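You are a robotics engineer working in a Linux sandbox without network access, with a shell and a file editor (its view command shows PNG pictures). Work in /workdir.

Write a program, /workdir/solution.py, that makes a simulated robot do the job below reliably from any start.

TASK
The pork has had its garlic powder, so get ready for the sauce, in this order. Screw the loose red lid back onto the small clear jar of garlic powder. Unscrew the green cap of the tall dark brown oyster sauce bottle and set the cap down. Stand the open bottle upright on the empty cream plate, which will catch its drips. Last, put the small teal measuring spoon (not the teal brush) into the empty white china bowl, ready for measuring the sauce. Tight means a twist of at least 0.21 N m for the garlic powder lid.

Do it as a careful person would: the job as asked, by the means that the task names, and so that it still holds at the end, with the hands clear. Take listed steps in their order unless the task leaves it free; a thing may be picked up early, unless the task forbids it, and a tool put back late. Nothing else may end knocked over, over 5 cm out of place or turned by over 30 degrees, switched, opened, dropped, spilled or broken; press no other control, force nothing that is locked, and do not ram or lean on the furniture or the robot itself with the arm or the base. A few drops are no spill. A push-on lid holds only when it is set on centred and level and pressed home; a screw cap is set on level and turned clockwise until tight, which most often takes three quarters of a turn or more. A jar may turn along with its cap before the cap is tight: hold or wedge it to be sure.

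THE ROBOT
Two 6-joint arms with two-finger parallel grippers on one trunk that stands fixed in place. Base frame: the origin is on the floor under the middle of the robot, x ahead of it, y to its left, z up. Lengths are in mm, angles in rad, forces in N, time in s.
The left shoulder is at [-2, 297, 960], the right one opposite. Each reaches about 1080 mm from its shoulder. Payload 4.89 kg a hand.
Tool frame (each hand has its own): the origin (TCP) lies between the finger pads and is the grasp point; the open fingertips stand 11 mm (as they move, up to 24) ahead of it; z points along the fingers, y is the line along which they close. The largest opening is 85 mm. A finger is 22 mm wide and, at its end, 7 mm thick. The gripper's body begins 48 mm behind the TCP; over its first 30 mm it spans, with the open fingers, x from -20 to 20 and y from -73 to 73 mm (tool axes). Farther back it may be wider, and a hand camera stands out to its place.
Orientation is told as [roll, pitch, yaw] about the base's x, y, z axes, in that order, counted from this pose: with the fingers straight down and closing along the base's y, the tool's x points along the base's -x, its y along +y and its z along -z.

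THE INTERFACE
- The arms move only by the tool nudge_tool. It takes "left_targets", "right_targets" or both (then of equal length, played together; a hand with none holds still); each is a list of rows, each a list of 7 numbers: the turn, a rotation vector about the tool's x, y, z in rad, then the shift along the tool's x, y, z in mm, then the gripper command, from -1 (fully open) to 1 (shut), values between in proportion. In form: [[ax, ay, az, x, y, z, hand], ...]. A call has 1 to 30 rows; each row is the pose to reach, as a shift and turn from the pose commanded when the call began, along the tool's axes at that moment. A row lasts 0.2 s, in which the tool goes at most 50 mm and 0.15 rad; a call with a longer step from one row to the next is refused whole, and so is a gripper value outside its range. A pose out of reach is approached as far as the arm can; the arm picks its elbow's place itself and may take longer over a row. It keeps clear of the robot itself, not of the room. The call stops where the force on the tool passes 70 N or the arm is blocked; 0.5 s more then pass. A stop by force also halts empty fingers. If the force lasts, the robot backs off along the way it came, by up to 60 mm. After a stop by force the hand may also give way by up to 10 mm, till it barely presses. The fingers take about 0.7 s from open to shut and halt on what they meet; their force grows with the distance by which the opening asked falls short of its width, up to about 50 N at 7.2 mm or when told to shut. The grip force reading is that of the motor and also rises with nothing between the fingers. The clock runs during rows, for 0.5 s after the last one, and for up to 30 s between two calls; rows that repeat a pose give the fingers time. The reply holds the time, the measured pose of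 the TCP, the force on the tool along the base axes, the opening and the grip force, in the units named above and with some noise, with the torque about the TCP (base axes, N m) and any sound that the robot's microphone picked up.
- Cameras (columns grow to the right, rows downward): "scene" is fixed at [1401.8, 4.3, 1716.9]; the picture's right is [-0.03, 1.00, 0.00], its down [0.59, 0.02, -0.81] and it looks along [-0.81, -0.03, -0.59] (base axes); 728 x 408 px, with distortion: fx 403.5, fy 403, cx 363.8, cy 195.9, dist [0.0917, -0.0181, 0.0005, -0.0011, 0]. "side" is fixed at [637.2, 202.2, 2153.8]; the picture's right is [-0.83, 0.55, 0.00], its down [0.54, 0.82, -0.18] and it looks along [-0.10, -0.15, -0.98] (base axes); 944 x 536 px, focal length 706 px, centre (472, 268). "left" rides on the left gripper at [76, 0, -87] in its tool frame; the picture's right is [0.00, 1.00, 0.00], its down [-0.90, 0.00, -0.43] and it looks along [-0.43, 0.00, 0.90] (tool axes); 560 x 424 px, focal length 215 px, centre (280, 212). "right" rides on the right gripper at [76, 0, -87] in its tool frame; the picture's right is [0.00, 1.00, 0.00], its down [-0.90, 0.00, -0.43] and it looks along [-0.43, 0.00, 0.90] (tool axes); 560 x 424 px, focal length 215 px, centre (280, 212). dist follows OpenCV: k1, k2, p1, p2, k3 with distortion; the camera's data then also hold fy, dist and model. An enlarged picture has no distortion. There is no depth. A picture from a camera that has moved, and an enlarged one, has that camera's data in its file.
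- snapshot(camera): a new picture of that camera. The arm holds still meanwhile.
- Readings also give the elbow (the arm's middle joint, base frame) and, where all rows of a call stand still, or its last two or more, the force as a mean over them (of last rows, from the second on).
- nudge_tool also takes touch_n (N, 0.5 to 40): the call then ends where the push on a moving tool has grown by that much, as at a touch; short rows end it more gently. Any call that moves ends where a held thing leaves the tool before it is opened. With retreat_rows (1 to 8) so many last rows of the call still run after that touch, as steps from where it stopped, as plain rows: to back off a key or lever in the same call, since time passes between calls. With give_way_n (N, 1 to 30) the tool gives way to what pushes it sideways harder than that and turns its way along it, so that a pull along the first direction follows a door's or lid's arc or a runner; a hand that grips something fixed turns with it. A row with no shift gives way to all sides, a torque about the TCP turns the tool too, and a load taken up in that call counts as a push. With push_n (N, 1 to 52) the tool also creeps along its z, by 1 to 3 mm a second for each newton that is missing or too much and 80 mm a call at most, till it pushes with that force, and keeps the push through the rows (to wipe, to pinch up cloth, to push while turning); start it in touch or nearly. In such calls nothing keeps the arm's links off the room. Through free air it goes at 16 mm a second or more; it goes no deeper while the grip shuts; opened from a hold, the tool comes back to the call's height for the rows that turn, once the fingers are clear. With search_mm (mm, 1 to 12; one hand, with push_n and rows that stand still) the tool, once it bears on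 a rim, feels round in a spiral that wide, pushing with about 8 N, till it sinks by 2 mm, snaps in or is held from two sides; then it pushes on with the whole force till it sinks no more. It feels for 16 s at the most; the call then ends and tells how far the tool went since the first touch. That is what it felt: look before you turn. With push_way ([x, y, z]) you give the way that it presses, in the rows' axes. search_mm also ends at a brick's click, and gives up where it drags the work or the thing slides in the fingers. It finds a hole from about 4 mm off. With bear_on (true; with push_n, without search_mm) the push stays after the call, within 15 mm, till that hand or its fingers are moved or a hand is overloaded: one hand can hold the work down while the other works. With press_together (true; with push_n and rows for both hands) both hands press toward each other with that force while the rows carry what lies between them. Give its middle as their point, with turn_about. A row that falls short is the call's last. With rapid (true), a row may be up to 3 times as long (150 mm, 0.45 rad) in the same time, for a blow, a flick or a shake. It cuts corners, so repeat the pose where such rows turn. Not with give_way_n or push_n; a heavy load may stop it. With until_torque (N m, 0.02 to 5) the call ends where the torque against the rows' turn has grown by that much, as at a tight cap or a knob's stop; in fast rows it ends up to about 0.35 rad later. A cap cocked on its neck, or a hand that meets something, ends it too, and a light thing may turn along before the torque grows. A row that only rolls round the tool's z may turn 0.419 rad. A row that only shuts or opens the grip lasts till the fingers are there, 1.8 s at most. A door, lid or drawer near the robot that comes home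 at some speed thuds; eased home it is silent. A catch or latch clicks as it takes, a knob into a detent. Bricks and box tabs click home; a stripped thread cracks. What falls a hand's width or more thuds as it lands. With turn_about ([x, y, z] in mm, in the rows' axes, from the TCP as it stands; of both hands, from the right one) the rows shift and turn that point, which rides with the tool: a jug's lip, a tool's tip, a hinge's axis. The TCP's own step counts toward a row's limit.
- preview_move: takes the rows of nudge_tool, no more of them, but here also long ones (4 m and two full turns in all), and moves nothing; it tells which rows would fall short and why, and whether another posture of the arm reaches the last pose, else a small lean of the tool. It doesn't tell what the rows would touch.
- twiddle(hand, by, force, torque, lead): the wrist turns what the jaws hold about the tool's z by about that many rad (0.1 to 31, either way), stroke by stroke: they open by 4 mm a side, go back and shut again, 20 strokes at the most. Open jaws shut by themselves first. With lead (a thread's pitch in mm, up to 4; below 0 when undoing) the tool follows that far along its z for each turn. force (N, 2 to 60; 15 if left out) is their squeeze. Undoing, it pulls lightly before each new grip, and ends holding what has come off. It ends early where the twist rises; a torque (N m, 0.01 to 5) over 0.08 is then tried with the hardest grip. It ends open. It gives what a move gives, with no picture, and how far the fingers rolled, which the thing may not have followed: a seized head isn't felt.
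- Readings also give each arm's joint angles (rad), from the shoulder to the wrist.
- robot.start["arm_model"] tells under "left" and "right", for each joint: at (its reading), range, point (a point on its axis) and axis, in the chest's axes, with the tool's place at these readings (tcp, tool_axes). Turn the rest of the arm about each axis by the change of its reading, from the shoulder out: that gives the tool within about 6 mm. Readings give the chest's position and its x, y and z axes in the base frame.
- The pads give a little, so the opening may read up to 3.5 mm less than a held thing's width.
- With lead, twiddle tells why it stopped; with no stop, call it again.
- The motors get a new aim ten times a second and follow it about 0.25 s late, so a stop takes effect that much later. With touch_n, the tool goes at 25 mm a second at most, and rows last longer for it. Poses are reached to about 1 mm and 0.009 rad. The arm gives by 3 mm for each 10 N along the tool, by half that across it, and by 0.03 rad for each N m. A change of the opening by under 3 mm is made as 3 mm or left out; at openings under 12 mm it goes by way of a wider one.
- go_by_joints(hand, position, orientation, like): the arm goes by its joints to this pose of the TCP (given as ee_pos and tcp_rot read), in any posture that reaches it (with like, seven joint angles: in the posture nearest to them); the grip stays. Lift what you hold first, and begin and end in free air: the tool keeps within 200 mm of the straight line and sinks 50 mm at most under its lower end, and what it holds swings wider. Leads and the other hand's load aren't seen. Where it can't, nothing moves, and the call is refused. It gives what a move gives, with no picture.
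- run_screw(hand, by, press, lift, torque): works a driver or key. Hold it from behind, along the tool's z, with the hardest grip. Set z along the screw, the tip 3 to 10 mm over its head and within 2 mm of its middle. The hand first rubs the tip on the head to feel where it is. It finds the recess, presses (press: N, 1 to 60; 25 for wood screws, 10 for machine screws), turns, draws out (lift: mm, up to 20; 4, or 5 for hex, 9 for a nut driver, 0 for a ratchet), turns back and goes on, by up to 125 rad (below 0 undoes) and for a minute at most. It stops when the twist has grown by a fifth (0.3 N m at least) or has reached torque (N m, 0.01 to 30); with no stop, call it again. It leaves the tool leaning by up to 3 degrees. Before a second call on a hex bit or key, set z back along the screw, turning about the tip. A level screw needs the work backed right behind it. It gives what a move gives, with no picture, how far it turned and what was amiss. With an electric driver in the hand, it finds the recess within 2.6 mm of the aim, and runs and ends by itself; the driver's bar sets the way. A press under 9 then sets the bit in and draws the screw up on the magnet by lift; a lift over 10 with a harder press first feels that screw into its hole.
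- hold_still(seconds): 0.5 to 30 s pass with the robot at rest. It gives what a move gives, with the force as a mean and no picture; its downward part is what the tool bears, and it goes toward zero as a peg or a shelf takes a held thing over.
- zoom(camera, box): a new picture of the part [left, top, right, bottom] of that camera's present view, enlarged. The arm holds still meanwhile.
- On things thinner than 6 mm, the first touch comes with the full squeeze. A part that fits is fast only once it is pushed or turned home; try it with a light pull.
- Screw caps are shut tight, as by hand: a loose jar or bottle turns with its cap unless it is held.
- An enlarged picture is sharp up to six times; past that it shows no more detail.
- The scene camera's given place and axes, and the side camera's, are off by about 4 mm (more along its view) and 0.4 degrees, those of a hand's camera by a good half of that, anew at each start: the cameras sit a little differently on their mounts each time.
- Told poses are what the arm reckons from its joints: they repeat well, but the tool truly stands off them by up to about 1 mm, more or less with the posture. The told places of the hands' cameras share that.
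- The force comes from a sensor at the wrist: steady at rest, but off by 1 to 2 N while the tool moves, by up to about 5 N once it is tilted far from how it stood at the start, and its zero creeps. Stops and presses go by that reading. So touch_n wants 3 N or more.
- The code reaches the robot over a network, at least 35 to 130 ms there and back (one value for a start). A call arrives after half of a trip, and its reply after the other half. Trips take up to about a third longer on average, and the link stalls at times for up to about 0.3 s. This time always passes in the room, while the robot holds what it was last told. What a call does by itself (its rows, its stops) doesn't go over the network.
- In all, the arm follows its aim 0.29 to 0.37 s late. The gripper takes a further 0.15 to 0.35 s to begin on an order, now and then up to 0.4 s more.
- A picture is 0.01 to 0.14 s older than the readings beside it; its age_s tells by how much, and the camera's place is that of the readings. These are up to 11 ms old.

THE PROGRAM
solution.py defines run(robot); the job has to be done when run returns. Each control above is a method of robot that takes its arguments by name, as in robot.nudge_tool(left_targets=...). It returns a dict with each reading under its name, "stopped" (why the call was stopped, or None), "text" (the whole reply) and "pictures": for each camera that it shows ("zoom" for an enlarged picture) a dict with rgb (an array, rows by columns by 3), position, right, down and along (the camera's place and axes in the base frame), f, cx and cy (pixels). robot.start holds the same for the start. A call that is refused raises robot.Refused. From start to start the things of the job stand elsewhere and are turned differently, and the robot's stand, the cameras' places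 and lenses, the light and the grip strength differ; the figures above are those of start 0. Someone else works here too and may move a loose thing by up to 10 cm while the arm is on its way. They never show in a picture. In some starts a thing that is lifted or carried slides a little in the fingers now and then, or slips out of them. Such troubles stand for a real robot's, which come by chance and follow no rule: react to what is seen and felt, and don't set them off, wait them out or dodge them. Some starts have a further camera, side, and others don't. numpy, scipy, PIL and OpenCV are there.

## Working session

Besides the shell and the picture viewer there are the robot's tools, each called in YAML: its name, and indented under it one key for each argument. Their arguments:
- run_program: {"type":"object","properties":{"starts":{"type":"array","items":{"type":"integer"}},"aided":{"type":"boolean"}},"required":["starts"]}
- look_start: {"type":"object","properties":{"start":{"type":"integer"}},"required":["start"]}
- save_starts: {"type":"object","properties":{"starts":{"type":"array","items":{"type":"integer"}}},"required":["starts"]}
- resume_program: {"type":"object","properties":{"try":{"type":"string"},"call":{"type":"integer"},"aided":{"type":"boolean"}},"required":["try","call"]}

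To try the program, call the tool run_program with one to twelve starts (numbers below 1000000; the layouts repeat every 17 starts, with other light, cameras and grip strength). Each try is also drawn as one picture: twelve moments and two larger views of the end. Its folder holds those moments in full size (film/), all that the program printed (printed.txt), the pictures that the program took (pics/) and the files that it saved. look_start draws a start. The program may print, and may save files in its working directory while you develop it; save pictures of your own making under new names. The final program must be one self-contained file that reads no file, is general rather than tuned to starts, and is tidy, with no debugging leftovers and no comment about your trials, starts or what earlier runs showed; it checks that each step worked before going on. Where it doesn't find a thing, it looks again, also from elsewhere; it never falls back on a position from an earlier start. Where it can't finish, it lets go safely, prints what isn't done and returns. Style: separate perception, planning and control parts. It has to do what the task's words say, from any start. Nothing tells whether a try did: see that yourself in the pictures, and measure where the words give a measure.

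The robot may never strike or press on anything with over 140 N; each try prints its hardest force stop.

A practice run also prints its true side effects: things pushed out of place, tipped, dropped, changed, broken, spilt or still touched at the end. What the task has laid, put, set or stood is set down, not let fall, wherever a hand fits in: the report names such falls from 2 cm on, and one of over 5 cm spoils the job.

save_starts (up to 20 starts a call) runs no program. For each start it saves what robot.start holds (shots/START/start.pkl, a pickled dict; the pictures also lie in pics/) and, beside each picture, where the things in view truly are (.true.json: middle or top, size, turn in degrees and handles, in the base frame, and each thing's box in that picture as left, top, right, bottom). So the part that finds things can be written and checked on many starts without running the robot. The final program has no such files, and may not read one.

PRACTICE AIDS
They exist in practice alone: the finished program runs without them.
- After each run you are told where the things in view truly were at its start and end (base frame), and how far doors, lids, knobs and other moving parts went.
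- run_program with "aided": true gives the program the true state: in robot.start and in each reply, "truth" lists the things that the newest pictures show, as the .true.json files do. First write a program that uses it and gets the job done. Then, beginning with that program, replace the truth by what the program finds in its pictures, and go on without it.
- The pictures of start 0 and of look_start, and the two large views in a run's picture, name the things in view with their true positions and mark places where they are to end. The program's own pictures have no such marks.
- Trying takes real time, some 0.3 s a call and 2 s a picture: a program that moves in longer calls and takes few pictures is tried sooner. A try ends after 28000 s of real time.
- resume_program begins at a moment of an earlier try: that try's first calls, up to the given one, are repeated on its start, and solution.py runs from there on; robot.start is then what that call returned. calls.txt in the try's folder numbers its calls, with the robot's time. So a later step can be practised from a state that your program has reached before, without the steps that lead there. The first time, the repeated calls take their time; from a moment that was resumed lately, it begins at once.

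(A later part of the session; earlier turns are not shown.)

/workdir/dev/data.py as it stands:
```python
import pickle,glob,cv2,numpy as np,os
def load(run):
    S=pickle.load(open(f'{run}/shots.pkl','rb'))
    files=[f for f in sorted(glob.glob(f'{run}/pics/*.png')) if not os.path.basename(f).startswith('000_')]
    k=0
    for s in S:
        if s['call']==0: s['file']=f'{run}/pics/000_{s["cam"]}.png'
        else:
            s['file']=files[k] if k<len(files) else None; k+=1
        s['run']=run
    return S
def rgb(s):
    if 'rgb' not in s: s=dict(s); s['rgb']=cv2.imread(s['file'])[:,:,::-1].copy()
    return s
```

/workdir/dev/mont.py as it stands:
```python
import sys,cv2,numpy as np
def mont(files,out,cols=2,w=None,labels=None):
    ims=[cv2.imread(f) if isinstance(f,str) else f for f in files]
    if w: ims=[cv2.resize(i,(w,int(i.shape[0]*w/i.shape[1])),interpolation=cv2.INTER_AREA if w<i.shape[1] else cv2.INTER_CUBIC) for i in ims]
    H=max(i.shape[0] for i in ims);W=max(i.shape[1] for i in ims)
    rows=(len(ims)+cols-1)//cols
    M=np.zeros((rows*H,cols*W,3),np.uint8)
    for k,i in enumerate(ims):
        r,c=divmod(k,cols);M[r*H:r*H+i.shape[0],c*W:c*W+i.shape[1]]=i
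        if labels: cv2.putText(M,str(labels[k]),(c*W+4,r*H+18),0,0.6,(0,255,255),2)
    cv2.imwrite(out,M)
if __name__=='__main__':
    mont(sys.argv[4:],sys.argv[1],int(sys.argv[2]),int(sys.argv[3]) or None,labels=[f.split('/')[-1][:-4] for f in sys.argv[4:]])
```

```bash
cd /workdir; sed -n 1,400p dev/parts/e_job.py
```

```text
# ======================================================================================
# The steps of the job
# ======================================================================================

class Bench:
    """The hands and the sight, with the ways of looking and handling that the steps share."""

    PARK = make_pose((380, 380), 1330)
    LOOKOUTS = [make_pose((590, -130), 1310), make_pose((480, -20), 1330, 0.5),
                make_pose((620, -330), 1290, 0.0, (0.0, -0.3)), make_pose((560, -60), 1290, 0.6, (0.17, -0.25))]
    SWERVES = (0.0, 1.3, -1.3, 2.4, -2.4)

    def __init__(self, robot):
        self.link = Link(robot)
        self.sight = Sight(self.link)
        self.places = self.sight.places
        chest = np.array(robot.start["chest position"], float)
        self.left, self.right = (Hand(self.link, side, Planner(robot.start["arm_model"][side], chest, self.places))
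                                 for side in ("left", "right"))
        self.free_place, self.misses = None, 0

    def varied(self, yaw):
        """A spin of the tool, changed after each miss so that things are seen and taken another way."""
        return yaw + self.SWERVES[self.misses % len(self.SWERVES)]

    def viewpoint(self, xy, stations, yaw):
        hand = self.right
        return hand.plan.viewpoint(xy, stations, hand.gap, self.varied(yaw), hand.load)

    def outlook(self, xy, z, back=0.0):
        return self.right.plan.outlook(xy, z, back + (0, -40, 40)[self.misses % 3])

    def survey(self):
        """Find the things from above, from further lookouts while any is missing."""
        self.left.travel(self.PARK)
        views = self.sight.overviews
        for lookout in self.LOOKOUTS:
            self.right.travel(lookout)
            views.extend(self.sight.take_all())
            self.places["pork bowl"] = find_pork_bowl(views)
            missing = [name for name in self.sight.looks
                       if name not in self.places and not self.sight.find(name, views)]
            if not missing and self.places["pork bowl"] is not None:
                break
        if missing:
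            raise Setback(f"the {missing[0]} is nowhere to be seen")
        self.free_place = self.places["lid"]

    def search(self, name):
        """Look for a thing that is not where it was: from here, then from the lookouts."""
        views = self.sight.take_all()
        for lookout in self.LOOKOUTS:
            if self.sight.find(name, views):
                return
            self.right.travel(lookout)
            views = self.sight.take_all() + views[:1]
        if not self.sight.find(name, views):
            raise Setback(f"the {name} is nowhere to be seen")

    def locate(self, name, viewpoint, calibrating=False):
        """A thing's pose, measured from the pose that viewpoint gives for its place."""
        for _ in range(3):
            if name in self.places:
                self.right.travel(viewpoint(self.places[name]))
                pose = self.sight.measure(name, calibrating)
                if pose is not None:
                    return pose
                self.misses += 1
            self.search(name)
        raise Setback(f"the {name} does not show clearly")

    def confirm(self, name, within, sure=Sight.SURE):
        """Measure a thing once more from where the hand is; it must not have moved."""
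        before = self.places[name]
        pose = self.sight.measure(name, sure=sure)
        if pose is None or distance(pose, before) > within:
            raise Setback(f"the {name} is no longer where it was")
        return pose

    def pick_disc(self, name, spheres, depth):
        """Pick up the lid or the cap where it lies, with the TCP so far over its foot."""
        hand, radius = self.right, self.sight.looks[name].radius
        hand.grip(min(WIDE_OPEN, 2 * radius + 24))
        stations = [(1030, 0), (1100, 0), (1200, 0), (1260, -40)]
        thing = self.locate(name, lambda xy: self.viewpoint(xy, stations, hand.told[5]))
        way = hand.plan.descent(thing[:2], thing[2] + depth + 45, thing[2] + depth, hand.gap, hand.told[5])
        if way is None:
            raise Setback(f"no room for the hand at the {name}")
        hand.travel(way[0])
        thing = self.confirm(name, 6.0)
        if hand.feel(make_pose(thing, thing[2] + depth, hand.told[5]), 5.0):
            raise Setback(f"the fingers touched something beside the {name}")
        hand.grip(0)
        if abs(hand.gap - 2 * radius) > 6:
            raise Setback(f"the fingers missed the {name}")
        del self.places[name]
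        hand.take(thing, spheres)
        hand.go(raised(hand.told, 22), 20.0)

    def set_down(self):
        """Set the right hand's load down on a bare part of the counter; returns the place."""
        hand, view = self.right, self.sight.take("scene")
        opening = min(hand.gap + 18, WIDE_OPEN)
        nearby = [self.free_place] + [self.free_place + way * heading(angle) for way in (30, 60, 90, 120)
                                      for angle in np.arange(12) * np.pi / 6]
        if "cap" in self.places:
            nearby = [xy for xy in nearby if distance(xy, self.places["cap"]) > 100]
        way = hand.plan.put_down([xy for xy in nearby if is_bare(view, xy, 30)], hand.hold, opening, hand.load)
        if way is None:
            raise Setback("no free place on the counter")
        hand.travel(way[0], 30.0)
        if not hand.feel(raised(way[1], -12), 4.0, 3.0):
            raise Setback("the load did not reach the counter")
        place = hand.hold.thing(hand.pose)[:2]
        hand.grip(opening)
        hand.go(drawn_back(hand.told, 50), 20.0)
        return place

    def empty_hand(self):
        self.right.withdraw(50.0)
        if self.right.hold is not None:
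            self.set_down()

    def stand_clear(self):
        self.right.travel(self.LOOKOUTS[0])


class JarClosing:
    """Sets the lid on the jar and screws it tight; the jar is kept from turning by pressing it down."""

    GRASP_DEPTH = 20.0
    LOOSE_OPENING = 77.0
    GIVE = 0.43
    PARTING_PUSH, LIGHT_PUSH, HARD_PUSH = 5.0, 22.0, 44.0
    SNUG, TIGHT, ENOUGH = 0.15, 0.42, 0.36
    LEAST_TURN, LAST_STROKE = 3.7, 0.6

    def __init__(self, bench):
        self.bench, self.hand, self.sight = bench, bench.right, bench.sight
        self.grasp, self.foot, self.span, self.turned = None, LID_HOME, None, 0.0

    def __call__(self):
        if self.sight.looks["jar"] is SHUT_JAR:
            self.return_to_lid()
        else:
            if self.hand.hold is None:
                self.pick_lid()
            self.seat_lid()
        self.tighten()

    def pick_lid(self):
        self.sight.looks["lid"] = LOOSE_LID
        self.hand.grip(WIDE_OPEN)
        if not self.sight.calibrated():
            self.calibrate()
        self.sight.watch()
        self.bench.pick_disc("lid", LID_SPHERES, self.GRASP_DEPTH)
        del self.sight.looks["lid"]

    def calibrate(self):
        """Learn the right camera's mount from the lid, seen from high up and from opposite sides."""
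        bench, hand = self.bench, self.hand
        stations = [(1200, 0), (1260, 0), (1260, -60)]
        lid = bench.locate("lid", lambda xy: bench.viewpoint(xy, stations, 0.0), True)
        for pose in hand.plan.half_turn(lid[:2], [1030, 1090, 1150, 1240], 0.3) or []:
            hand.travel(pose)
            if self.sight.measure("lid", True) is None:
                raise Setback("the lid is no longer where it was")

    def check_lid(self):
        """Measure how the lid now lies in the hand; one that lies askew or too deep is set down again."""
        hand = self.hand
        hold = self.sight.held_lid(hand.hold)
        if hold is None or hold.axes[2, 2] > -np.cos(0.3) or hold.foot[2] < 7:
            self.bench.places["lid"] = self.bench.set_down()
            raise Setback("the lid did not lie well in the hand")
        hand.hold = hold

    def spins(self):
        span = self.hand.plan.stroke(self.bench.places["jar"], LID_HOME + self.GRASP_DEPTH, self.LOOSE_OPENING,
                                     2.6, ignore=("jar",))
        if span is None:
            self.bench.search("jar")
            raise Setback("no room to turn the lid")
        return span

    def seat_lid(self):
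        """Lower the lid over the jar's neck, shifting it toward wherever it lands on the rim."""
        bench, hand = self.bench, self.hand
        stations = [(JAR_RIM + rise, ahead) for rise, ahead in ((49, 66), (49, 40), (94, 66), (154, 66), (230, 40))]
        jar = bench.locate("jar", lambda xy: bench.viewpoint(xy, stations, self.spins()[1]), True)
        self.check_lid()
        low, high = self.span = self.spins()
        yaw = float(np.clip(hand.told[5], min(low + 0.4, high), high))
        hand.travel(hand.hold.level(jar, JAR_RIM + 12, yaw), 25.0)
        aim, step, last = jar[:2].copy(), 0.9, np.zeros(2)
        for _ in range(10):
            self.check_lid()
            hand.go(hand.hold.level(aim, JAR_RIM + 5, yaw), 5.0)
            hand.rest()
            free_force, free_torque = hand.force, hand.torque
            if self.sinks(aim):
                return self.bear_on(aim)
            hand.rest(raised(hand.told, -8 * self.GIVE))
            if hand.force[2] - free_force[2] < 3 and self.sinks(aim):
                return self.bear_on(aim)
            toward = self.contact_side(hand.force - free_force, hand.torque - free_torque)
            hand.go(hand.hold.level(aim, JAR_RIM + 7, yaw), 5.0)
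            step = float(np.clip(step * (0.6 if toward @ last < -0.3 else 1.3), 0.5, 2.5))
            aim, last = aim + step * toward, toward
        raise Setback("the lid does not sink onto the jar's neck")

    def sinks(self, xy):
        """Lower the lid till it touches; returns whether it has gone past the jar's rim."""
        hand = self.hand
        if not hand.feel(hand.hold.level(xy, LID_HOME - 3, hand.told[5])):
            hand.go(raised(hand.told, 35), 10.0)
            raise Setback("there is no jar under the lid")
        return hand.hold.thing(hand.pose)[2] < JAR_RIM - 6

    def contact_side(self, force, torque):
        """The level direction from the lid's middle to where it bears on the rim."""
        tool = self.hand.pose
        torque = 1000 * torque - np.cross(self.hand.hold.thing(tool)[:3] - tool[:3], force)
        return unit([-torque[1], torque[0]])

    def bear_on(self, xy):
        """Count the lid as seated if the neck bears a push on it."""
        hand = self.hand
        self.bench.places["jar"], self.grasp, self.foot = xy, hand.hold, hand.hold.thing(hand.pose)[2]
        if not self.press(self.LIGHT_PUSH) or np.linalg.norm(hand.torque[:2]) > 0.026 * hand.force[2]:
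            hand.go(hand.hold.level(xy, JAR_RIM + 20, hand.told[5]), 5.0)
            raise Setback("the lid does not bear on the jar's neck")
        hand.hold, hand.load = None, None
        self.sight.looks["jar"], self.turned = SHUT_JAR, 0.0

    def see_lid_on_jar(self):
        """The lid's pose on the jar; if it does not show there, the jar counts as open again."""
        stations = [(JAR_RIM + rise, 0) for rise in (70, 130, 230)]
        try:
            return self.bench.locate("jar", lambda xy: self.bench.viewpoint(xy, stations, self.hand.told[5]))
        except Setback:
            self.sight.looks["jar"] = OPEN_JAR
            raise

    def return_to_lid(self):
        hand = self.hand
        hand.grip(self.LOOSE_OPENING)
        jar = self.see_lid_on_jar()
        self.span = self.spins()
        hand.travel(make_pose(jar, JAR_RIM + 45, self.span[1]))
        if hand.feel(make_pose(jar, self.foot + self.GRASP_DEPTH, hand.told[5]), 5.0):
            raise Setback("the fingers touched the lid from above")

    def pressed(self, yaw, push):
        """The pose that turns the lid to a spin and presses the jar to the counter."""
        return self.grasp.level(self.bench.places["jar"], self.foot - self.GIVE * push, yaw)

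    def press(self, push):
        """Press down with a force; returns whether it is felt."""
        hand = self.hand
        for _ in range(2):
            hand.go(self.pressed(hand.told[5], push), 5.0)
            missing = push - hand.force[2]
            if abs(missing) < 4 or missing > 0.7 * push:
                break
            self.foot -= np.clip(self.GIVE * missing, -4.0, 4.0)
        return missing < 0.4 * push

    def turn(self, yaw, push, pace, **options):
        """Turn the lid to a spin under a push; returns whether the twist stopped it."""
        start = self.hand.told[5]
        if not self.press(push):
            raise Setback("the lid does not bear the hand's push")
        yaws = np.linspace(start, yaw, int(abs(yaw - start) / pace) + 2)[1:]
        stopped = self.hand.play([self.pressed(yaw, push) for yaw in yaws], **options)
        self.turned += start - self.hand.told[5]
        if stopped and "torque" not in stopped:
            raise Setback(f"the hand was stopped at the lid: {stopped}")
        return stopped is not None

    def let_go(self):
        """Open the fingers while they still keep the jar on the counter."""
        if self.hand.opening == 0:
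            self.hand.go(self.pressed(self.hand.told[5], self.PARTING_PUSH), 6.0)
            self.hand.grip(self.LOOSE_OPENING)

    def regrip(self, yaw):
        """Take the lid anew: square to the fingers, and with their tips clear of the jar's shoulder."""
        hand, xy = self.hand, self.bench.places["jar"]
        self.let_go()
        self.foot = float(np.clip(self.foot, LID_HOME, LID_HOME + 3))
        hand.go(make_pose(xy, self.foot + self.GRASP_DEPTH, yaw))
        hand.grip(0)
        if abs(hand.gap - 2 * LID_RADIUS) > 5:
            raise Setback("the fingers missed the lid on the jar")
        self.grasp = Hold(hand.told, make_pose(xy, self.foot))

    def run_on(self):
        """Turn the lid, stroke by stroke under a light push, till it is snug; too early a twist is a snag."""
        low, high = self.span
        for _ in range(int(3.5 * np.pi / (high - low)) + 1):
            self.regrip(high)
            if self.turn(low, self.LIGHT_PUSH, 0.1, until_torque=self.SNUG) and self.turned > self.LEAST_TURN:
                return
        raise Setback("the lid does not run down its thread")

    def wring(self, push):
        """Turn on slowly under a hard push; returns whether the twist shows that the lid is tight."""
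        low, high = self.span
        self.regrip(min(max(self.hand.told[5], low + self.LAST_STROKE), high))
        self.hand.rest()
        idle = self.hand.torque[2]
        stopped = self.turn(max(low, self.hand.told[5] - self.LAST_STROKE), push, 0.04, until_torque=self.TIGHT)
        return stopped or self.hand.torque[2] - idle > self.ENOUGH

    def tighten(self):
        self.run_on()
        if not any(self.wring(self.HARD_PUSH + more) for more in (0, 0, 2, 4, 6)):
            raise Setback("the lid does not get tight")
        self.let_go()
        self.hand.go(raised(self.hand.told, 60), 20.0)
        self.see_lid_on_jar()


class BottleWork:
    """Opens the bottle, held by the left hand, and stands it on the plate."""

    GRASP_HEIGHT = 186.0
    CARRY_LEVEL = COUNTER + PLATE_RIM + 16
    FOOT_SWING = 6.0  # the foot of a bottle held by its tapering part swings away from the hand
    OFF_PLATE = PLATE_RADIUS + BOTTLE_RADIUS + 20
    CAP_DEPTH = 21.0
    CAP_OPENING = 58.0
    LEAD = 3.3

    def __init__(self, bench):
        self.bench, self.left, self.right, self.sight = bench, bench.left, bench.right, bench.sight
        self.places = bench.places
        self.floor, self.refuge, self.loosened = COUNTER, None, False

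    def cap_viewpoint(self, xy):
        stations = [(CAP_FOOT + 63, ahead) for ahead in (-30, -60, -90)]
        return self.bench.viewpoint(xy, stations, float(self.right.plan.arm.azimuth(xy)))

    def cap_spins(self, xy):
        return self.right.plan.stroke(xy, CAP_FOOT + self.CAP_DEPTH + 35, self.CAP_OPENING, 3.0, ignore=("bottle",))

    def approach(self):
        """Bring the open left hand up to the bottle; returns the pose that grasps it from the side."""
        hand = self.left
        way = hand.plan.side_grasp(self.places["bottle"], self.floor + self.GRASP_HEIGHT, self.places["plate"])
        if way is None:
            raise Setback("no room for the left hand at the bottle")
        hand.grip(WIDE_OPEN)
        hand.travel(way[0])
        return way[1]

    def take(self, grasp):
        hand = self.left
        if hand.feel(grasp, 6.0, 5.0):
            raise Setback("the fingers touched something on the way to the bottle")
        hand.grip(0)
        if not 58 < hand.gap < 78:
            raise Setback("the fingers missed the bottle")
        self.note_hold()

    def grip_height(self):
        """How far up the tapering bottle the fingers are, by the gap between them."""
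        return float(np.interp(self.left.gap, *BOTTLE_TAPER))

    def note_hold(self):
        hand = self.left
        self.places["bottle"] = hand.told[:2].copy()
        if self.refuge is None or distance(hand.told, self.places["plate"]) > self.OFF_PLATE:
            self.refuge = self.places["bottle"]
        hand.take(make_pose(hand.pose, hand.pose[2] - self.grip_height()), BOTTLE_SPHERES)

    def over(self, floor):
        """The left hand's pose that has the bottle's foot at a height."""
        return raised(self.left.told, floor + self.grip_height() - self.left.told[2])

    def lift(self, level):
        """Bring the bottle's foot to a height, however the bottle slides in the fingers meanwhile."""
        hand = self.left
        for _ in range(4):
            if abs(self.over(level)[2] - hand.told[2]) < 4:
                return self.note_hold()
            hand.go(self.over(level), 12.0)
        raise Setback("the bottle keeps sliding in the fingers")

    def catch(self):
        """After a slip, leave the bottle standing on level ground, to be taken anew."""
        hand, xy = self.left, self.places["bottle"]
        near, far = sorted(distance(place, self.places["plate"]) for place in (xy, hand.told))
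        on_plate = far < PLATE_FLOOR_RADIUS - BOTTLE_RADIUS
        if on_plate or near > self.OFF_PLATE:
            self.floor = COUNTER + PLATE_FLOOR * on_plate
```

```bash
cd /workdir; sed -n 400,680p dev/parts/e_job.py
```

```text
            self.floor = COUNTER + PLATE_FLOOR * on_plate
            hand.go(np.r_[(xy + hand.told[:2]) / 2, hand.told[2:]], 8.0)
            self.release()
        else:
            self.lift_off_rim()

    def lift_off_rim(self):
        """Hoist the bottle off the plate's rim, by its neck if need be, and stand it on the counter again."""
        hand = self.left
        self.right.travel(self.bench.LOOKOUTS[2])
        for xy in (hand.told[:2].copy(), self.refuge):
            for _ in range(3):
                with contextlib.suppress(Slip):
                    hand.go(np.r_[xy, CAP_FOOT + PLATE_RIM + 25, hand.told[3:]], 12.0)
                    break
        self.places["bottle"] = self.refuge
        self.lower(COUNTER)
        self.release()
        hand.travel(self.bench.PARK)

    @contextlib.contextmanager
    def catching(self):
        try:
            yield
        except Slip:
            self.catch()
            raise

    def carry(self, xy, level):
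        """Take the bottle over a place in short legs, seeing to its height after each."""
        hand = self.left
        self.lift(level)
        height = hand.told[2] - level
        for pose in hand.way_to(np.r_[xy, hand.told[2:]], 36.0, ignore=("bottle", "plate")):
            if hand.go(raised(pose, self.grip_height() - height), 18.0):
                raise Setback("the left hand was stopped with the bottle")
            self.lift(pose[2] - height)

    def lower(self, floor):
        """Lower the bottle till it stands and bears its own weight."""
        hand = self.left
        if not hand.feel(self.over(floor - 14), 5.0, 3.0):
            raise Setback("the bottle did not come to stand")
        hand.go(raised(hand.told, -3))
        self.floor = floor

    def release(self):
        self.left.grip(WIDE_OPEN)
        self.left.go(drawn_back(self.left.told, 115), 20.0)

    def bring_in_reach(self):
        """Shift the bottle toward the free place if the right hand cannot get at its cap."""
        here = self.places["bottle"]
        if self.cap_spins(here) is not None:
            return
        places = [here + way * heading(angle) for way in range(20, 200, 15) for angle in np.arange(24) * np.pi / 12]
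        toward = unit(self.bench.free_place - here)
        for xy in places:
            centres = BOTTLE_SPHERES[:, :3] + np.r_[xy, COUNTER]
            if (unit(xy - here) @ toward > 0.5 and self.cap_spins(xy + 8 * unit(here - xy)) is not None
                    and self.left.plan.room(centres, BOTTLE_SPHERES[:, 3], ("bottle",)).min() > 18):
                with self.catching():
                    self.carry(xy, COUNTER + 14)
                    return self.lower(COUNTER)
        raise Setback("the cap is out of the right hand's reach")

    def unscrew(self):
        self.right.grip(WIDE_OPEN)
        if self.left.hold is None:
            self.sight.watch()
            self.bench.locate("bottle", self.cap_viewpoint)
            grasp = self.approach()
            self.bench.confirm("bottle", 4.0)
            self.take(grasp)
        self.bring_in_reach()
        self.right.travel(self.cap_viewpoint(self.places["bottle"]))
        cap = self.sight.measure("bottle")
        if cap is not None:
            self.twist_off(cap)
        elif not self.loosened:
            raise Setback("the cap does not show on the bottle")
        del self.sight.looks["bottle"]

    def twist_off(self, cap):
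        """Turn the cap back, stroke by stroke, till it lifts off without a pull."""
        hand, span = self.right, self.cap_spins(cap[:2])
        if span is None:
            raise Setback("no room to turn the cap")
        grasp, stroke = make_pose(cap, CAP_FOOT + self.CAP_DEPTH, span[0]), span[1] - span[0]
        hand.travel(raised(grasp, 35))
        hand.grip(self.CAP_OPENING)
        if hand.feel(grasp, 6.0):
            raise Setback("the fingers touched the cap from above")
        for _ in range(int(4 * np.pi / stroke) + 1):
            hand.grip(0)
            if abs(hand.gap - 2 * CAP_RADIUS) > 6:
                raise Setback("the fingers missed the cap")
            self.loosened = True
            if hand.go(raised(spun(grasp, stroke), self.LEAD * stroke / (2 * np.pi)), turn_step=0.12):
                raise Setback("the hand was stopped at the cap")
            if not hand.feel(raised(hand.told, 24), 6.0, 3.0) and hand.gap > CAP_RADIUS:
                return hand.take(make_pose(hand.pose, hand.pose[2] - self.CAP_DEPTH), CAP_SPHERES)
            hand.grip(self.CAP_OPENING)
            grasp[2] = min(grasp[2] + 1.0, CAP_FOOT + self.CAP_DEPTH + 2)
            hand.go(grasp)
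        raise Setback("the cap does not come off")

    def set_cap_down(self):
        bench = self.bench
        self.sight.looks["cap"] = LOOSE_CAP
        if self.right.hold is None:
            bench.pick_disc("cap", CAP_SPHERES, self.CAP_DEPTH + 3)
        self.places["cap"] = bench.set_down()
        self.right.grip(WIDE_OPEN)
        bench.confirm("cap", 25.0)

    def find_open_bottle(self):
        """Look for the open bottle from the lookouts and note its place."""
        for lookout in self.bench.LOOKOUTS[::-1]:
            self.right.travel(lookout)
            xy = find_band(self.sight.take_all(), self.places["bottle"], self.floor)
            if xy is not None:
                self.places["bottle"] = xy
                return
        raise Setback("the open bottle does not show upright")

    def find_plate(self):
        """The plate's place, from the fixed cameras too where the bottle hides it from the hand's."""
        for _ in range(2):
            self.right.travel(self.bench.outlook(self.places["plate"], 1300, 250))
            if self.sight.measure("plate", sure=0.4) is not None:
                break
            self.bench.search("plate")
        return self.places["plate"]

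    def stand_on_plate(self):
        bench = self.bench
        if self.left.hold is None:
            self.find_open_bottle()
            self.take(self.approach())
        plate = self.find_plate()
        with self.catching():
            self.carry(plate - self.FOOT_SWING * heading(self.left.told[5]), self.CARRY_LEVEL)
            bench.confirm("plate", 10.0, 0.35)
            self.lower(COUNTER + PLATE_FLOOR)
        self.release()
        bottle = find_band(self.sight.watch(), plate, self.floor)
        if bottle is None or distance(bottle, self.places["plate"]) > 24:
            raise Setback("the bottle does not show on the plate")
        self.left.travel(bench.PARK)

    def let_go(self):
        """Stand the bottle where it is, if it is held, and take the left hand away."""
        if self.left.hold is not None:
            self.lower(COUNTER)
            self.release()
        self.left.travel(self.bench.PARK)


class SpoonPlacing:
    """Puts the measuring spoon into the bowl."""

    GRASP_OPENING, RELEASE_OPENING = 32.0, 26.0
    FINGER_TRAVEL = 7.0  # closing at a slant, the lower finger would rise off the counter by a share of this

    def __init__(self, bench):
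        self.bench, self.hand, self.sight = bench, bench.right, bench.sight
        self.lifted = False

    def __call__(self):
        if self.hand.hold is None:
            if self.lifted and self.lies_in_bowl():
                return
            self.pick(self.locate())
        self.put()
        if not self.lies_in_bowl():
            raise Setback("the spoon does not show in the bowl")

    def locate(self):
        """The spoon's pose, once views from two places agree on it; the upright brush fails that test."""
        bench, hand = self.bench, self.hand
        hand.grip(WIDE_OPEN)
        guess = find_spoon(self.sight.take_all() if bench.misses else self.sight.overviews)
        for lookout in bench.LOOKOUTS:
            for _ in range(3):
                outlook = None if guess is None else bench.outlook(guess[:2], 1110)
                if outlook is None:
                    break
                hand.travel(outlook)
                views = self.sight.watch()
                earlier, guess = guess, find_spoon(views)
                if guess is not None and distance(guess, earlier) < 20:
                    match, spoon = fit_spoon(self.sight.close_up(guess[:3], 90), guess, 9.0)
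                    if match > 0.4:
                        bench.places["brush"] = find_brush(self.sight.overviews[:3] + views, spoon)
                        return spoon
                    break
            hand.travel(lookout)
            guess = find_spoon(self.sight.take_all())
        raise Setback("the spoon is nowhere to be seen")

    def pick(self, spoon):
        hand = self.hand
        way = hand.plan.spoon_grasp(spoon, self.GRASP_OPENING, hand.told[5])
        if way is None:
            raise Setback("no room for the hand at the spoon")
        grasp, opening, askew = way
        upper = drawn_back(grasp, 75)
        hand.grip(opening)
        hand.travel(upper)
        match, again = fit_spoon(self.sight.close_up(spoon[:3], 90), spoon, 9.0)
        if match < 0.2 or distance(again, spoon) > 8:
            raise Setback("the spoon is no longer where it was")
        hand.go(drawn_back(grasp, 30))
        hand.feel(drawn_back(grasp, -10), 4.0, 3.0)
        hand.go(raised(hand.told, -self.FINGER_TRAVEL * abs(tool_axes(grasp)[2, 1])))
        hand.grip(0)
        if not 2.5 < hand.gap < 20:
            raise Setback("the fingers missed the spoon")
        hand.take(spun(spoon, askew), SPOON_SPHERES)
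        self.lifted = True
        hand.go(upper, 15.0)

    def way_in(self, bowl):
        way = self.hand.plan.spoon_release(bowl[:2], self.hand.hold, self.RELEASE_OPENING, self.hand.told[5])
        if way is None:
            raise Setback("no room for the hand in the bowl")
        return way

    def put(self):
        hand = self.hand
        upper, lower = self.way_in(self.bench.locate("bowl", lambda xy: self.way_in(xy)[0]))
        hand.travel(upper, 25.0)
        if hand.feel(raised(lower, -10), 3.0, 3.0) and hand.pose[2] > lower[2] + 25:
            hand.go(upper, 20.0)
            raise Setback("the spoon touched something above its place in the bowl")
        hand.grip(self.RELEASE_OPENING)
        hand.go(raised(upper, 25), 20.0)

    def lies_in_bowl(self):
        self.hand.grip(WIDE_OPEN)
        bowl = self.bench.locate("bowl", lambda xy: self.bench.outlook(xy, 1150))
        return teal_area(self.sight.take("right"), bowl[:2], COUNTER + 40, 0, 80) > 600


def attempt(bench, step, tries=6):
    """Do a step, backing off and trying again after a setback; returns the last setback if all tries fail."""
    for count in range(tries):
        bench.misses = count
        try:
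            if count:
                bench.right.withdraw(50.0)
                if bench.left.hold is None:
                    bench.left.withdraw(110.0)
            step()
            return None
        except Setback as setback:
            trouble = setback
    return trouble


def run(robot):
    bench = Bench(robot)
    bottle = BottleWork(bench)
    steps = [("finding the things", bench.survey),
             ("screwing the lid onto the garlic powder jar", JarClosing(bench)),
             ("unscrewing the oyster sauce cap", bottle.unscrew),
             ("setting the cap down", bottle.set_cap_down),
             ("standing the bottle on the plate", bottle.stand_on_plate),
             ("putting the spoon into the bowl", SpoonPlacing(bench))]
    for index, (_, step) in enumerate(steps):
        trouble = attempt(bench, step)
        if trouble is not None:
            print(f"Not done: {'; '.join(name for name, _ in steps[index:])} ({trouble}).")
            attempt(bench, bench.empty_hand, 2)
            attempt(bench, bottle.let_go, 2)
            break
    attempt(bench, bench.stand_clear, 2)
```

```bash
cd /workdir; cat dev/parts/c_plan.py; ls dev; cat dev/env.py
```

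```text
# ======================================================================================
# Planning
# ======================================================================================

def disc_spheres(radius, height):
    ring = (radius - height / 2) * heading(np.arange(12) * np.pi / 6)
    return np.c_[ring, np.full(12, height / 2), np.full(12, height / 2 + 1)]


LID_SPHERES = disc_spheres(LID_RADIUS, LID_HEIGHT)
CAP_SPHERES = disc_spheres(CAP_RADIUS, CAP_HEIGHT)
BOTTLE_SPHERES = np.r_[disc_spheres(BOTTLE_RADIUS, 16.0), [(0, 0, z, BOTTLE_RADIUS + 1) for z in range(45, 270, 25)]]
SPOON_SPHERES = np.array([(SPOON_HEAD, 0, 10, 16)] + [(x, 0, 5, 8) for x in range(-30, 62, 10)], float)
SPOON_RIM = np.c_[SPOON_HEAD_RADIUS * heading(np.arange(24) * np.pi / 12) + (SPOON_HEAD, 0), np.full(24, 12.0)]
SPOON_CONTACTS = np.array([(SPOON_HEAD - SPOON_HEAD_RADIUS, 0, 12), (SPOON_HEAD, 0, 0), (SPOON_END, 0, 1)], float)


def nestled(points):
    """The level shift and the height at which a long thing's points lie deepest in the white bowl."""
    shifts = np.outer(np.arange(-30, 31, 3.0), unit(points[-1, :2] - points[0, :2]))
    out = np.linalg.norm(points[:, :2] + shifts[:, None], axis=-1)
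    heights = np.max(np.interp(out, *BOWL_INSIDE) - points[:, 2], axis=1)
    return shifts[np.argmin(heights)], heights.min()


def head_room(spoon, grasps, openings):
    """How far the fingers keep from the spoon's head as they come in to each grasp and close."""
    rim = np.abs(np.einsum("nkj,nji->nki", placed(SPOON_RIM, spoon) - grasps[:, None, :3], tool_axes(grasps)))
    beside, between = rim[..., 0] - FINGER_WIDTH / 2, openings[:, None] / 2 - rim[..., 1]
    return np.maximum(beside, np.minimum(between, beside + 6)).min(axis=1)


class ArmModel:
    """Where an arm's links lie for given tool poses, elbow up and wrist as at the start."""

    LINK_RADIUS = 44.0
    ROLL_LIMIT = 2.9

    def __init__(self, model, chest):
        points = np.array(model["point"], float) + chest
        normal, wrist_axis = np.array(model["axis"][1]), np.array(model["axis"][5])

        def span(a, b):
            return np.linalg.norm(np.cross(points[b] - points[a], normal))

        self.base = points[0]
        self.upper, self.fore = span(1, 3), span(3, 4)
        self.fore_offset = (points[4] - self.base) @ normal
        self.wrist_offset = (points[5] - self.base) @ normal
        self.wrist_length = abs((points[6] - points[5]) @ wrist_axis)
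        self.tool_length = (np.array(model["tcp"]) + chest - points[5]) @ np.array(model["tool_axes"][2])

    def azimuth(self, wrist):
        out = wrist[..., :2] - self.base[:2]
        sine = self.wrist_offset / np.maximum(np.linalg.norm(out, axis=-1), 150.0)
        return np.arctan2(out[..., 1], out[..., 0]) - np.arcsin(sine)

    def links(self, poses, axes):
        """Points along wrist and forearm for each pose, and whether the pose is within reach."""
        along = axes[:, :, 2]
        wrist3 = poses[:, :3] - self.tool_length * along
        azimuth = self.azimuth(wrist3)
        forward = np.c_[heading(azimuth), np.zeros(len(poses))]
        normal = np.c_[heading(azimuth + np.pi / 2), np.zeros(len(poses))]
        across = np.cross(along, normal)
        wrist2 = wrist3 - self.wrist_length * unit(across)
        wrist1 = wrist2 + (self.fore_offset - self.wrist_offset) * normal
        out, up = np.sum((wrist1 - self.base) * forward, axis=1), wrist1[:, 2] - self.base[2]
        span = np.hypot(out, up)
        cosine = (self.upper ** 2 + span ** 2 - self.fore ** 2) / (2 * self.upper * span)
        rise = (np.arctan2(up, out) + np.arccos(np.clip(cosine, -1, 1)))[:, None]
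        elbow = (self.base + self.fore_offset * normal
                 + self.upper * (np.cos(rise) * forward + np.sin(rise) * (0.0, 0.0, 1.0)))
        points = [wrist3 + (wrist2 - wrist3) * share for share in np.arange(0.25, 1.3, 0.25)]
        points += [wrist2 + (wrist1 - wrist2) * share for share in np.arange(0.2, 1.3, 0.2)]
        points += [wrist1 + (elbow - wrist1) * share for share in np.arange(0.1, 0.8, 0.1)]
        reachable = ((span < self.upper + self.fore - 9) & (span > 230) & (out > 60)
                     & (np.linalg.norm(across, axis=1) > 0.3)
                     & (np.abs(poses[:, 5] - azimuth) < self.ROLL_LIMIT))
        return np.stack(points, axis=1), reachable


class Planner:
    """Chooses poses and routes for one arm that keep it clear of the things on the counter."""

    UNREACHABLE = -1000.0
    ROOMY = 15.0

    def __init__(self, model, chest, places):
        self.arm = ArmModel(model, chest)
        self.places = places

    def room(self, centres, radii, ignore=()):
        """The distance of each sphere from the nearest known solid."""
        room = np.full(centres.shape[:-1], np.inf)
        height = centres[..., 2] - COUNTER
        for name, stack in SOLIDS.items():
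            place = self.places.get(name)
            if place is None or name in ignore:
                continue
            out = np.hypot(centres[..., 0] - place[0], centres[..., 1] - place[1])
            for foot, top, outer, inner in stack:
                beside = np.maximum(out - outer, inner - out) if inner else out - outer
                beyond = np.maximum(foot - height, height - top)
                outside = np.hypot(np.maximum(beside, 0), np.maximum(beyond, 0))
                room = np.minimum(room, outside + np.minimum(np.maximum(beside, beyond), 0))
        return room - radii

    def clearance(self, poses, opening, load=None, ignore=()):
        """The least room round hand, load and arm at each pose."""
        poses = np.atleast_2d(poses)
        axes = tool_axes(poses)
        spheres = hand_spheres(opening) if load is None else np.r_[hand_spheres(opening), load]
        centres = poses[:, None, :3] + np.einsum("nij,kj->nki", axes, spheres[:, :3])
        links, reachable = self.arm.links(poses, axes)
        room = np.minimum(self.room(centres, spheres[:, 3], ignore).min(axis=1),
                          self.room(links, self.arm.LINK_RADIUS).min(axis=1))
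        room = np.minimum(room, links[:, :, 2].min(axis=1) - self.arm.LINK_RADIUS - COUNTER - 30)
        return np.where(reachable, room, self.UNREACHABLE)

    def path_clearance(self, waypoints, opening, load=None, ignore=()):
        legs = [poses_between(a, b, 12.0, 0.12) for a, b in zip(waypoints, waypoints[1:])]
        return float(self.clearance(np.concatenate(legs), opening, load, ignore).min())

    def best(self, options, opening, load=None, ignore=(), enough=ROOMY):
        """Of (cost, waypoints) options the cheapest with enough room, else the roomiest."""
        roomiest = (self.UNREACHABLE, None)
        for _, waypoints in sorted(options, key=lambda option: option[0]):
            if self.clearance(np.array(waypoints[1:]), opening, load, ignore).min() <= roomiest[0]:
                continue
            room = self.path_clearance(waypoints, opening, load, ignore)
            if room >= enough:
                return waypoints
            if room > roomiest[0]:
                roomiest = (room, waypoints)
        return roomiest[1] if roomiest[0] > 0 else None

    def route(self, start, goal, opening, load=None, ignore=()):
        """Waypoints after start that lead to goal, as low and as short as there is room for."""
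        ends = self.clearance([start, goal], opening, load, ignore)
        if ends[1] == self.UNREACHABLE:
            return None
        enough = min([self.ROOMY] + [room - 1.0 for room in ends if room > self.UNREACHABLE])
        options = [(0.0, [start, goal])]
        level = max(start[2], goal[2])
        detours = [np.zeros(2)] + [reach * heading(angle) for reach in (50, 110, 190)
                                   for angle in np.arange(8) * np.pi / 4]
        for rise, detour, share in itertools.product((0, 40, 100, 180, 260), detours, (0.5, 0.0, 1.0)):
            first, last = raised(start, level + rise - start[2]), raised(goal, level + rise - goal[2])
            via = first + share * (last - first)
            via[:2] = (first[:2] + last[:2]) / 2 + detour
            cost = 1 + 2.5 * rise + np.linalg.norm(detour) + 60 * abs(share - 0.5)
            options += [(cost, [start, first, via, last, goal]), (cost + 15, [start, first, via, goal]),
                        (cost + 30, [start, raised(via, -abs(goal[2] - start[2]) / 2), goal])]
        waypoints = self.best(options, opening, load, ignore, enough)
        return None if waypoints is None else waypoints[1:]

    def yaws(self, xy):
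        """Spins of a downward tool that the wrist allows over a place."""
        middle = float(self.arm.azimuth(np.asarray(xy, float)))
        return middle + np.arange(-2.8, 2.81, 0.1)

    def descent(self, xy, top, bottom, opening, near_yaw):
        """The upper and lower pose of a straight way down over a place."""
        options = [(abs(yaw - near_yaw), [make_pose(xy, top, yaw), make_pose(xy, bottom, yaw)])
                   for yaw in self.yaws(xy)]
        return self.best(options, opening, enough=25.0)

    def put_down(self, places, hold, opening, load):
        """The way down that sets a load on the counter at the first of some places with room."""
        options = [(rank + abs(yaw - self.arm.azimuth(xy)), [hold.level(xy, COUNTER + rise, yaw) for rise in (25, 0)])
                   for rank, xy in enumerate(places) for yaw in self.yaws(xy)[::4]]
        return self.best(options, opening, load)

    def viewpoint(self, xy, stations, opening, near_yaw, load=None):
        """A downward pose by a place; stations are (height, way to the place on the camera's side)."""
        options = []
        for rank, (z, ahead) in enumerate(stations):
            for yaw in self.yaws(xy)[::2]:
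                pose = make_pose(xy + ahead * heading(yaw), z, yaw)
                options.append((abs(yaw - near_yaw) + 2.0 * rank, [pose, pose]))
        found = self.best(options, opening, load, enough=22.0)
        return None if found is None else found[0]

    def outlook(self, xy, z, back=0.0):
        """A pose that looks out over a place from the arm's side, leaning if it lies far off."""
        azimuth = float(self.arm.azimuth(np.asarray(xy, float)))
        options = []
        for rise, lean, further in itertools.product((0, 60, 130), (0.25, 0.4, 0.6), (0, 50, 110)):
            pose = make_pose(xy - (back + further) * heading(azimuth), z + rise, azimuth,
                             lean_toward(heading(azimuth), lean))
            options.append((rise + 150 * lean + further, [pose, pose]))
        found = self.best(options, WIDE_OPEN, enough=25.0)
        return None if found is None else found[0]

    def half_turn(self, xy, heights, near_yaw):
        """Two poses over a place, half a turn apart, with room for the turn between them."""
        options = [(abs(yaw - near_yaw) + 3.0 * rank, [make_pose(xy, z, yaw + turn), make_pose(xy, z, yaw)])
                   for rank, z in enumerate(heights) for yaw in self.yaws(xy)[::2] for turn in (-2.9, 2.9)]
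        options = [option for option in options if self.clearance(option[1][0], WIDE_OPEN)[0] > 0]
        return self.best(options, WIDE_OPEN, enough=20.0)

    def stroke(self, xy, z, opening, longest, ignore):
        """The widest range of spins (low, high) with room for the hand over a lid."""
        yaws = self.yaws(xy)
        room = self.clearance([make_pose(xy, z, yaw) for yaw in yaws], opening, ignore=ignore)
        for margin, least in ((14.0, 1.2), (9.0, 0.7), (5.0, 0.4), (1.0, 0.2)):
            labels, count = ndimage.label(room >= margin)
            runs = [yaws[labels == label] for label in range(1, count + 1)]
            widest = max(runs, key=len, default=[0.0])
            if widest[-1] - widest[0] >= least:
                middle, half = (widest[0] + widest[-1]) / 2, min(longest, widest[-1] - widest[0]) / 2
                return middle - half, middle + half
        return None

    def side_grasp(self, xy, z, later):
        """The way in to a bottle from the side, camera below, in a grasp that also reaches a later place."""
        azimuth = float(self.arm.azimuth(xy))
        options = []
        for turn in np.arange(-0.8, 0.81, 0.1):
            grasp = make_pose(xy, z, azimuth + turn, lean_toward(heading(azimuth + turn), 1.13))
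            if self.clearance(np.r_[later, z + 35, grasp[3:]], WIDE_OPEN, ignore=("bottle",))[0] > 0:
                options.append((abs(turn - 0.1), [drawn_back(grasp, 110), grasp]))
        return self.best(options, WIDE_OPEN, ignore=("bottle",), enough=20.0)

    def spoon_grasp(self, spoon, opening, near_yaw):
        """The plainest grasp of the spoon's handle with room, its opening, and by how much it turns the spoon."""
        middle, direction = float(self.arm.azimuth(spoon[:2])), heading(spoon[5])
        flip, askew, along, pitch, roll = np.array(list(itertools.product(
            (np.pi, 0.0), np.linspace(-0.3, 0.3, 5), (-22.0, -15.0, -10.0, 0.0, 12.0, 24.0),
            np.linspace(-0.75, 0.75, 11), np.linspace(-0.48, 0.48, 13)))).T
        yaws = middle + wrapped(spoon[5] + flip + askew - middle)
        grasps = np.c_[spoon[:2] + np.outer(along, direction), np.full(len(yaws), COUNTER + 1),
                       np.outer(pitch, lean_toward(direction, 1.0)) + np.outer(roll, direction), yaws]
        openings = opening + FINGER_WIDTH * np.abs(askew) - 18 * np.abs(roll)
        ahead = tool_axes(grasps)[:, :, 2]
        grasps[:, :3] -= fingertip_reach(0) * ahead
        rooms = np.min([self.clearance(grasps - np.c_[way * ahead, 0 * ahead], opening)
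                        for way in (0, 25, 50, 75)], axis=0)
        costs = (1.5 * np.abs(askew) + 0.005 * np.abs(along + 12) + np.abs(pitch) + 0.03 * np.abs(yaws - near_yaw)
                 + np.abs(roll) * (2 + 0.12 * (along + 22)) + 1.5 * (np.abs(pitch) > 0.7) + 1.5 * (np.abs(roll) > 0.35)
                 - 0.12 * np.minimum(rooms, 14.0) - 0.2 * np.minimum(head_room(spoon, grasps, openings), 4.0))
        best = np.argmin(np.where(rooms > 0, costs, np.inf))
        return (grasps[best], openings[best], askew[best]) if rooms[best] > 0 else None

    def spoon_release(self, bowl, hold, opening, near_yaw):
        """The way down that brings the held spoon to lie as deep in the bowl as it can."""
        middle, lows, costs = float(self.arm.azimuth(bowl)), [], []
        for yaw, lean, swing in itertools.product(self.yaws(bowl)[::3], np.arange(0, 0.8, 0.12), (0.0, -0.7, 0.7)):
            tool = make_pose(bowl, COUNTER, yaw, lean_toward(heading(middle + swing), lean))
            spoon = hold.thing(tool)
            shift, height = nestled(placed(SPOON_CONTACTS, spoon) - spoon[:3])
            lows.append(shifted(tool, np.r_[bowl + shift, COUNTER + height] - spoon[:3]))
            costs.append(0.05 * height + lean + 0.1 * abs(yaw - near_yaw))
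        lows = np.array(lows)
        rooms = np.min([self.clearance(raised(lows, rise), opening) for rise in (0, 30, 60, BOWL_RIM)], axis=0)
        best = np.argmin(np.array(costs) - 0.15 * np.minimum(rooms, 12.0))
        return (raised(lows[best], BOWL_RIM), lows[best]) if rooms[best] > 0 else None
build.py
collect.py
data.py
dev_run.py
e1.py
e2.py
e3.py
e4.py
e5.py
e6.py
ed.py
env.py
exp1.py
hooks.py
jumps.py
kin.py
layouts.py
lib0.py
mont.py
p.sh
parts
seg.sh
sol_017.py
sol_018.py
sol_027.py
summ.py
t_band.py
t_band2.py
t_band3.py
t_boff.py
t_brush.py
t_brush2.py
t_c85.py
t_cal.py
t_coarse.py
t_cup.py
t_find.py
t_force.py
t_h2.py
t_held.py
t_held2.py
t_held3.py
t_held4.py
t_lidroom.py
t_pl.py
t_pl2.py
t_rand.py
t_rank.py
t_red.py
t_shot.py
t_show.py
t_slides.py
t_sp.py
t_sp2.py
t_spe.py
t_spg.py
t_spg2.py
t_spgap.py
t_spgap2.py
t_tune.py
trouble.py
tuned.pkl
x_tight.py
x_tight2.py
import sys,glob,time,pickle,json; sys.path.insert(0,'/workdir/dev')
from data import *
from mont import mont
exec(''.join(open(f).read() for f in sorted(glob.glob('/workdir/dev/parts/*.py'))))
TN={'jar':'garlic powder jar','lid':'garlic powder lid','bottle':'oyster sauce bottle','cap':'oyster sauce cap','plate':'flowered plate','bowl':'white bowl','spoon':'teal measuring spoon','pork bowl':'frosted glass bowl','brush':'teal pastry brush','cup':'brush cup'}
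RUNS=sorted(glob.glob('/workdir/runs/012_*'))
np.set_printoptions(precision=2,suppress=True,linewidth=170)
def draw(fit):
    im=np.ascontiguousarray(fit.trace.view.rgb[...,::-1].astype(np.uint8)); t=fit.trace
    for p,e,f in zip(t.view.project(placed(t.points,fit.pose)),t.edges,t.found):
        cv2.circle(im,tuple(int(c*16) for c in p),16,(255,0,0),-1,shift=4)
        if f: cv2.circle(im,tuple(int(c*16) for c in e),16,(0,255,255),-1,shift=4)
    return im

def view(s):
    v=View(rgb(s))
    if s['src'] in('left','right'):
        R=s['readings']; h=s['src']
        v.hide_fingers(pose_from_axes(np.array(R[h+'_ee_pos']),Rotation.from_euler('xyz',R[h+'_tcp_rot']).as_matrix()@FINGERS_DOWN,0),R[h+'_finger_gap'])
    return v

def layout_truth(run):
    n=int(run.split('start')[1])%17; U={}
    for f in glob.glob(f'/workdir/shots/{n}/pics/*.true.json'):
        for x in json.load(open(f))['things']: U[x['name']]=x
    return U
```

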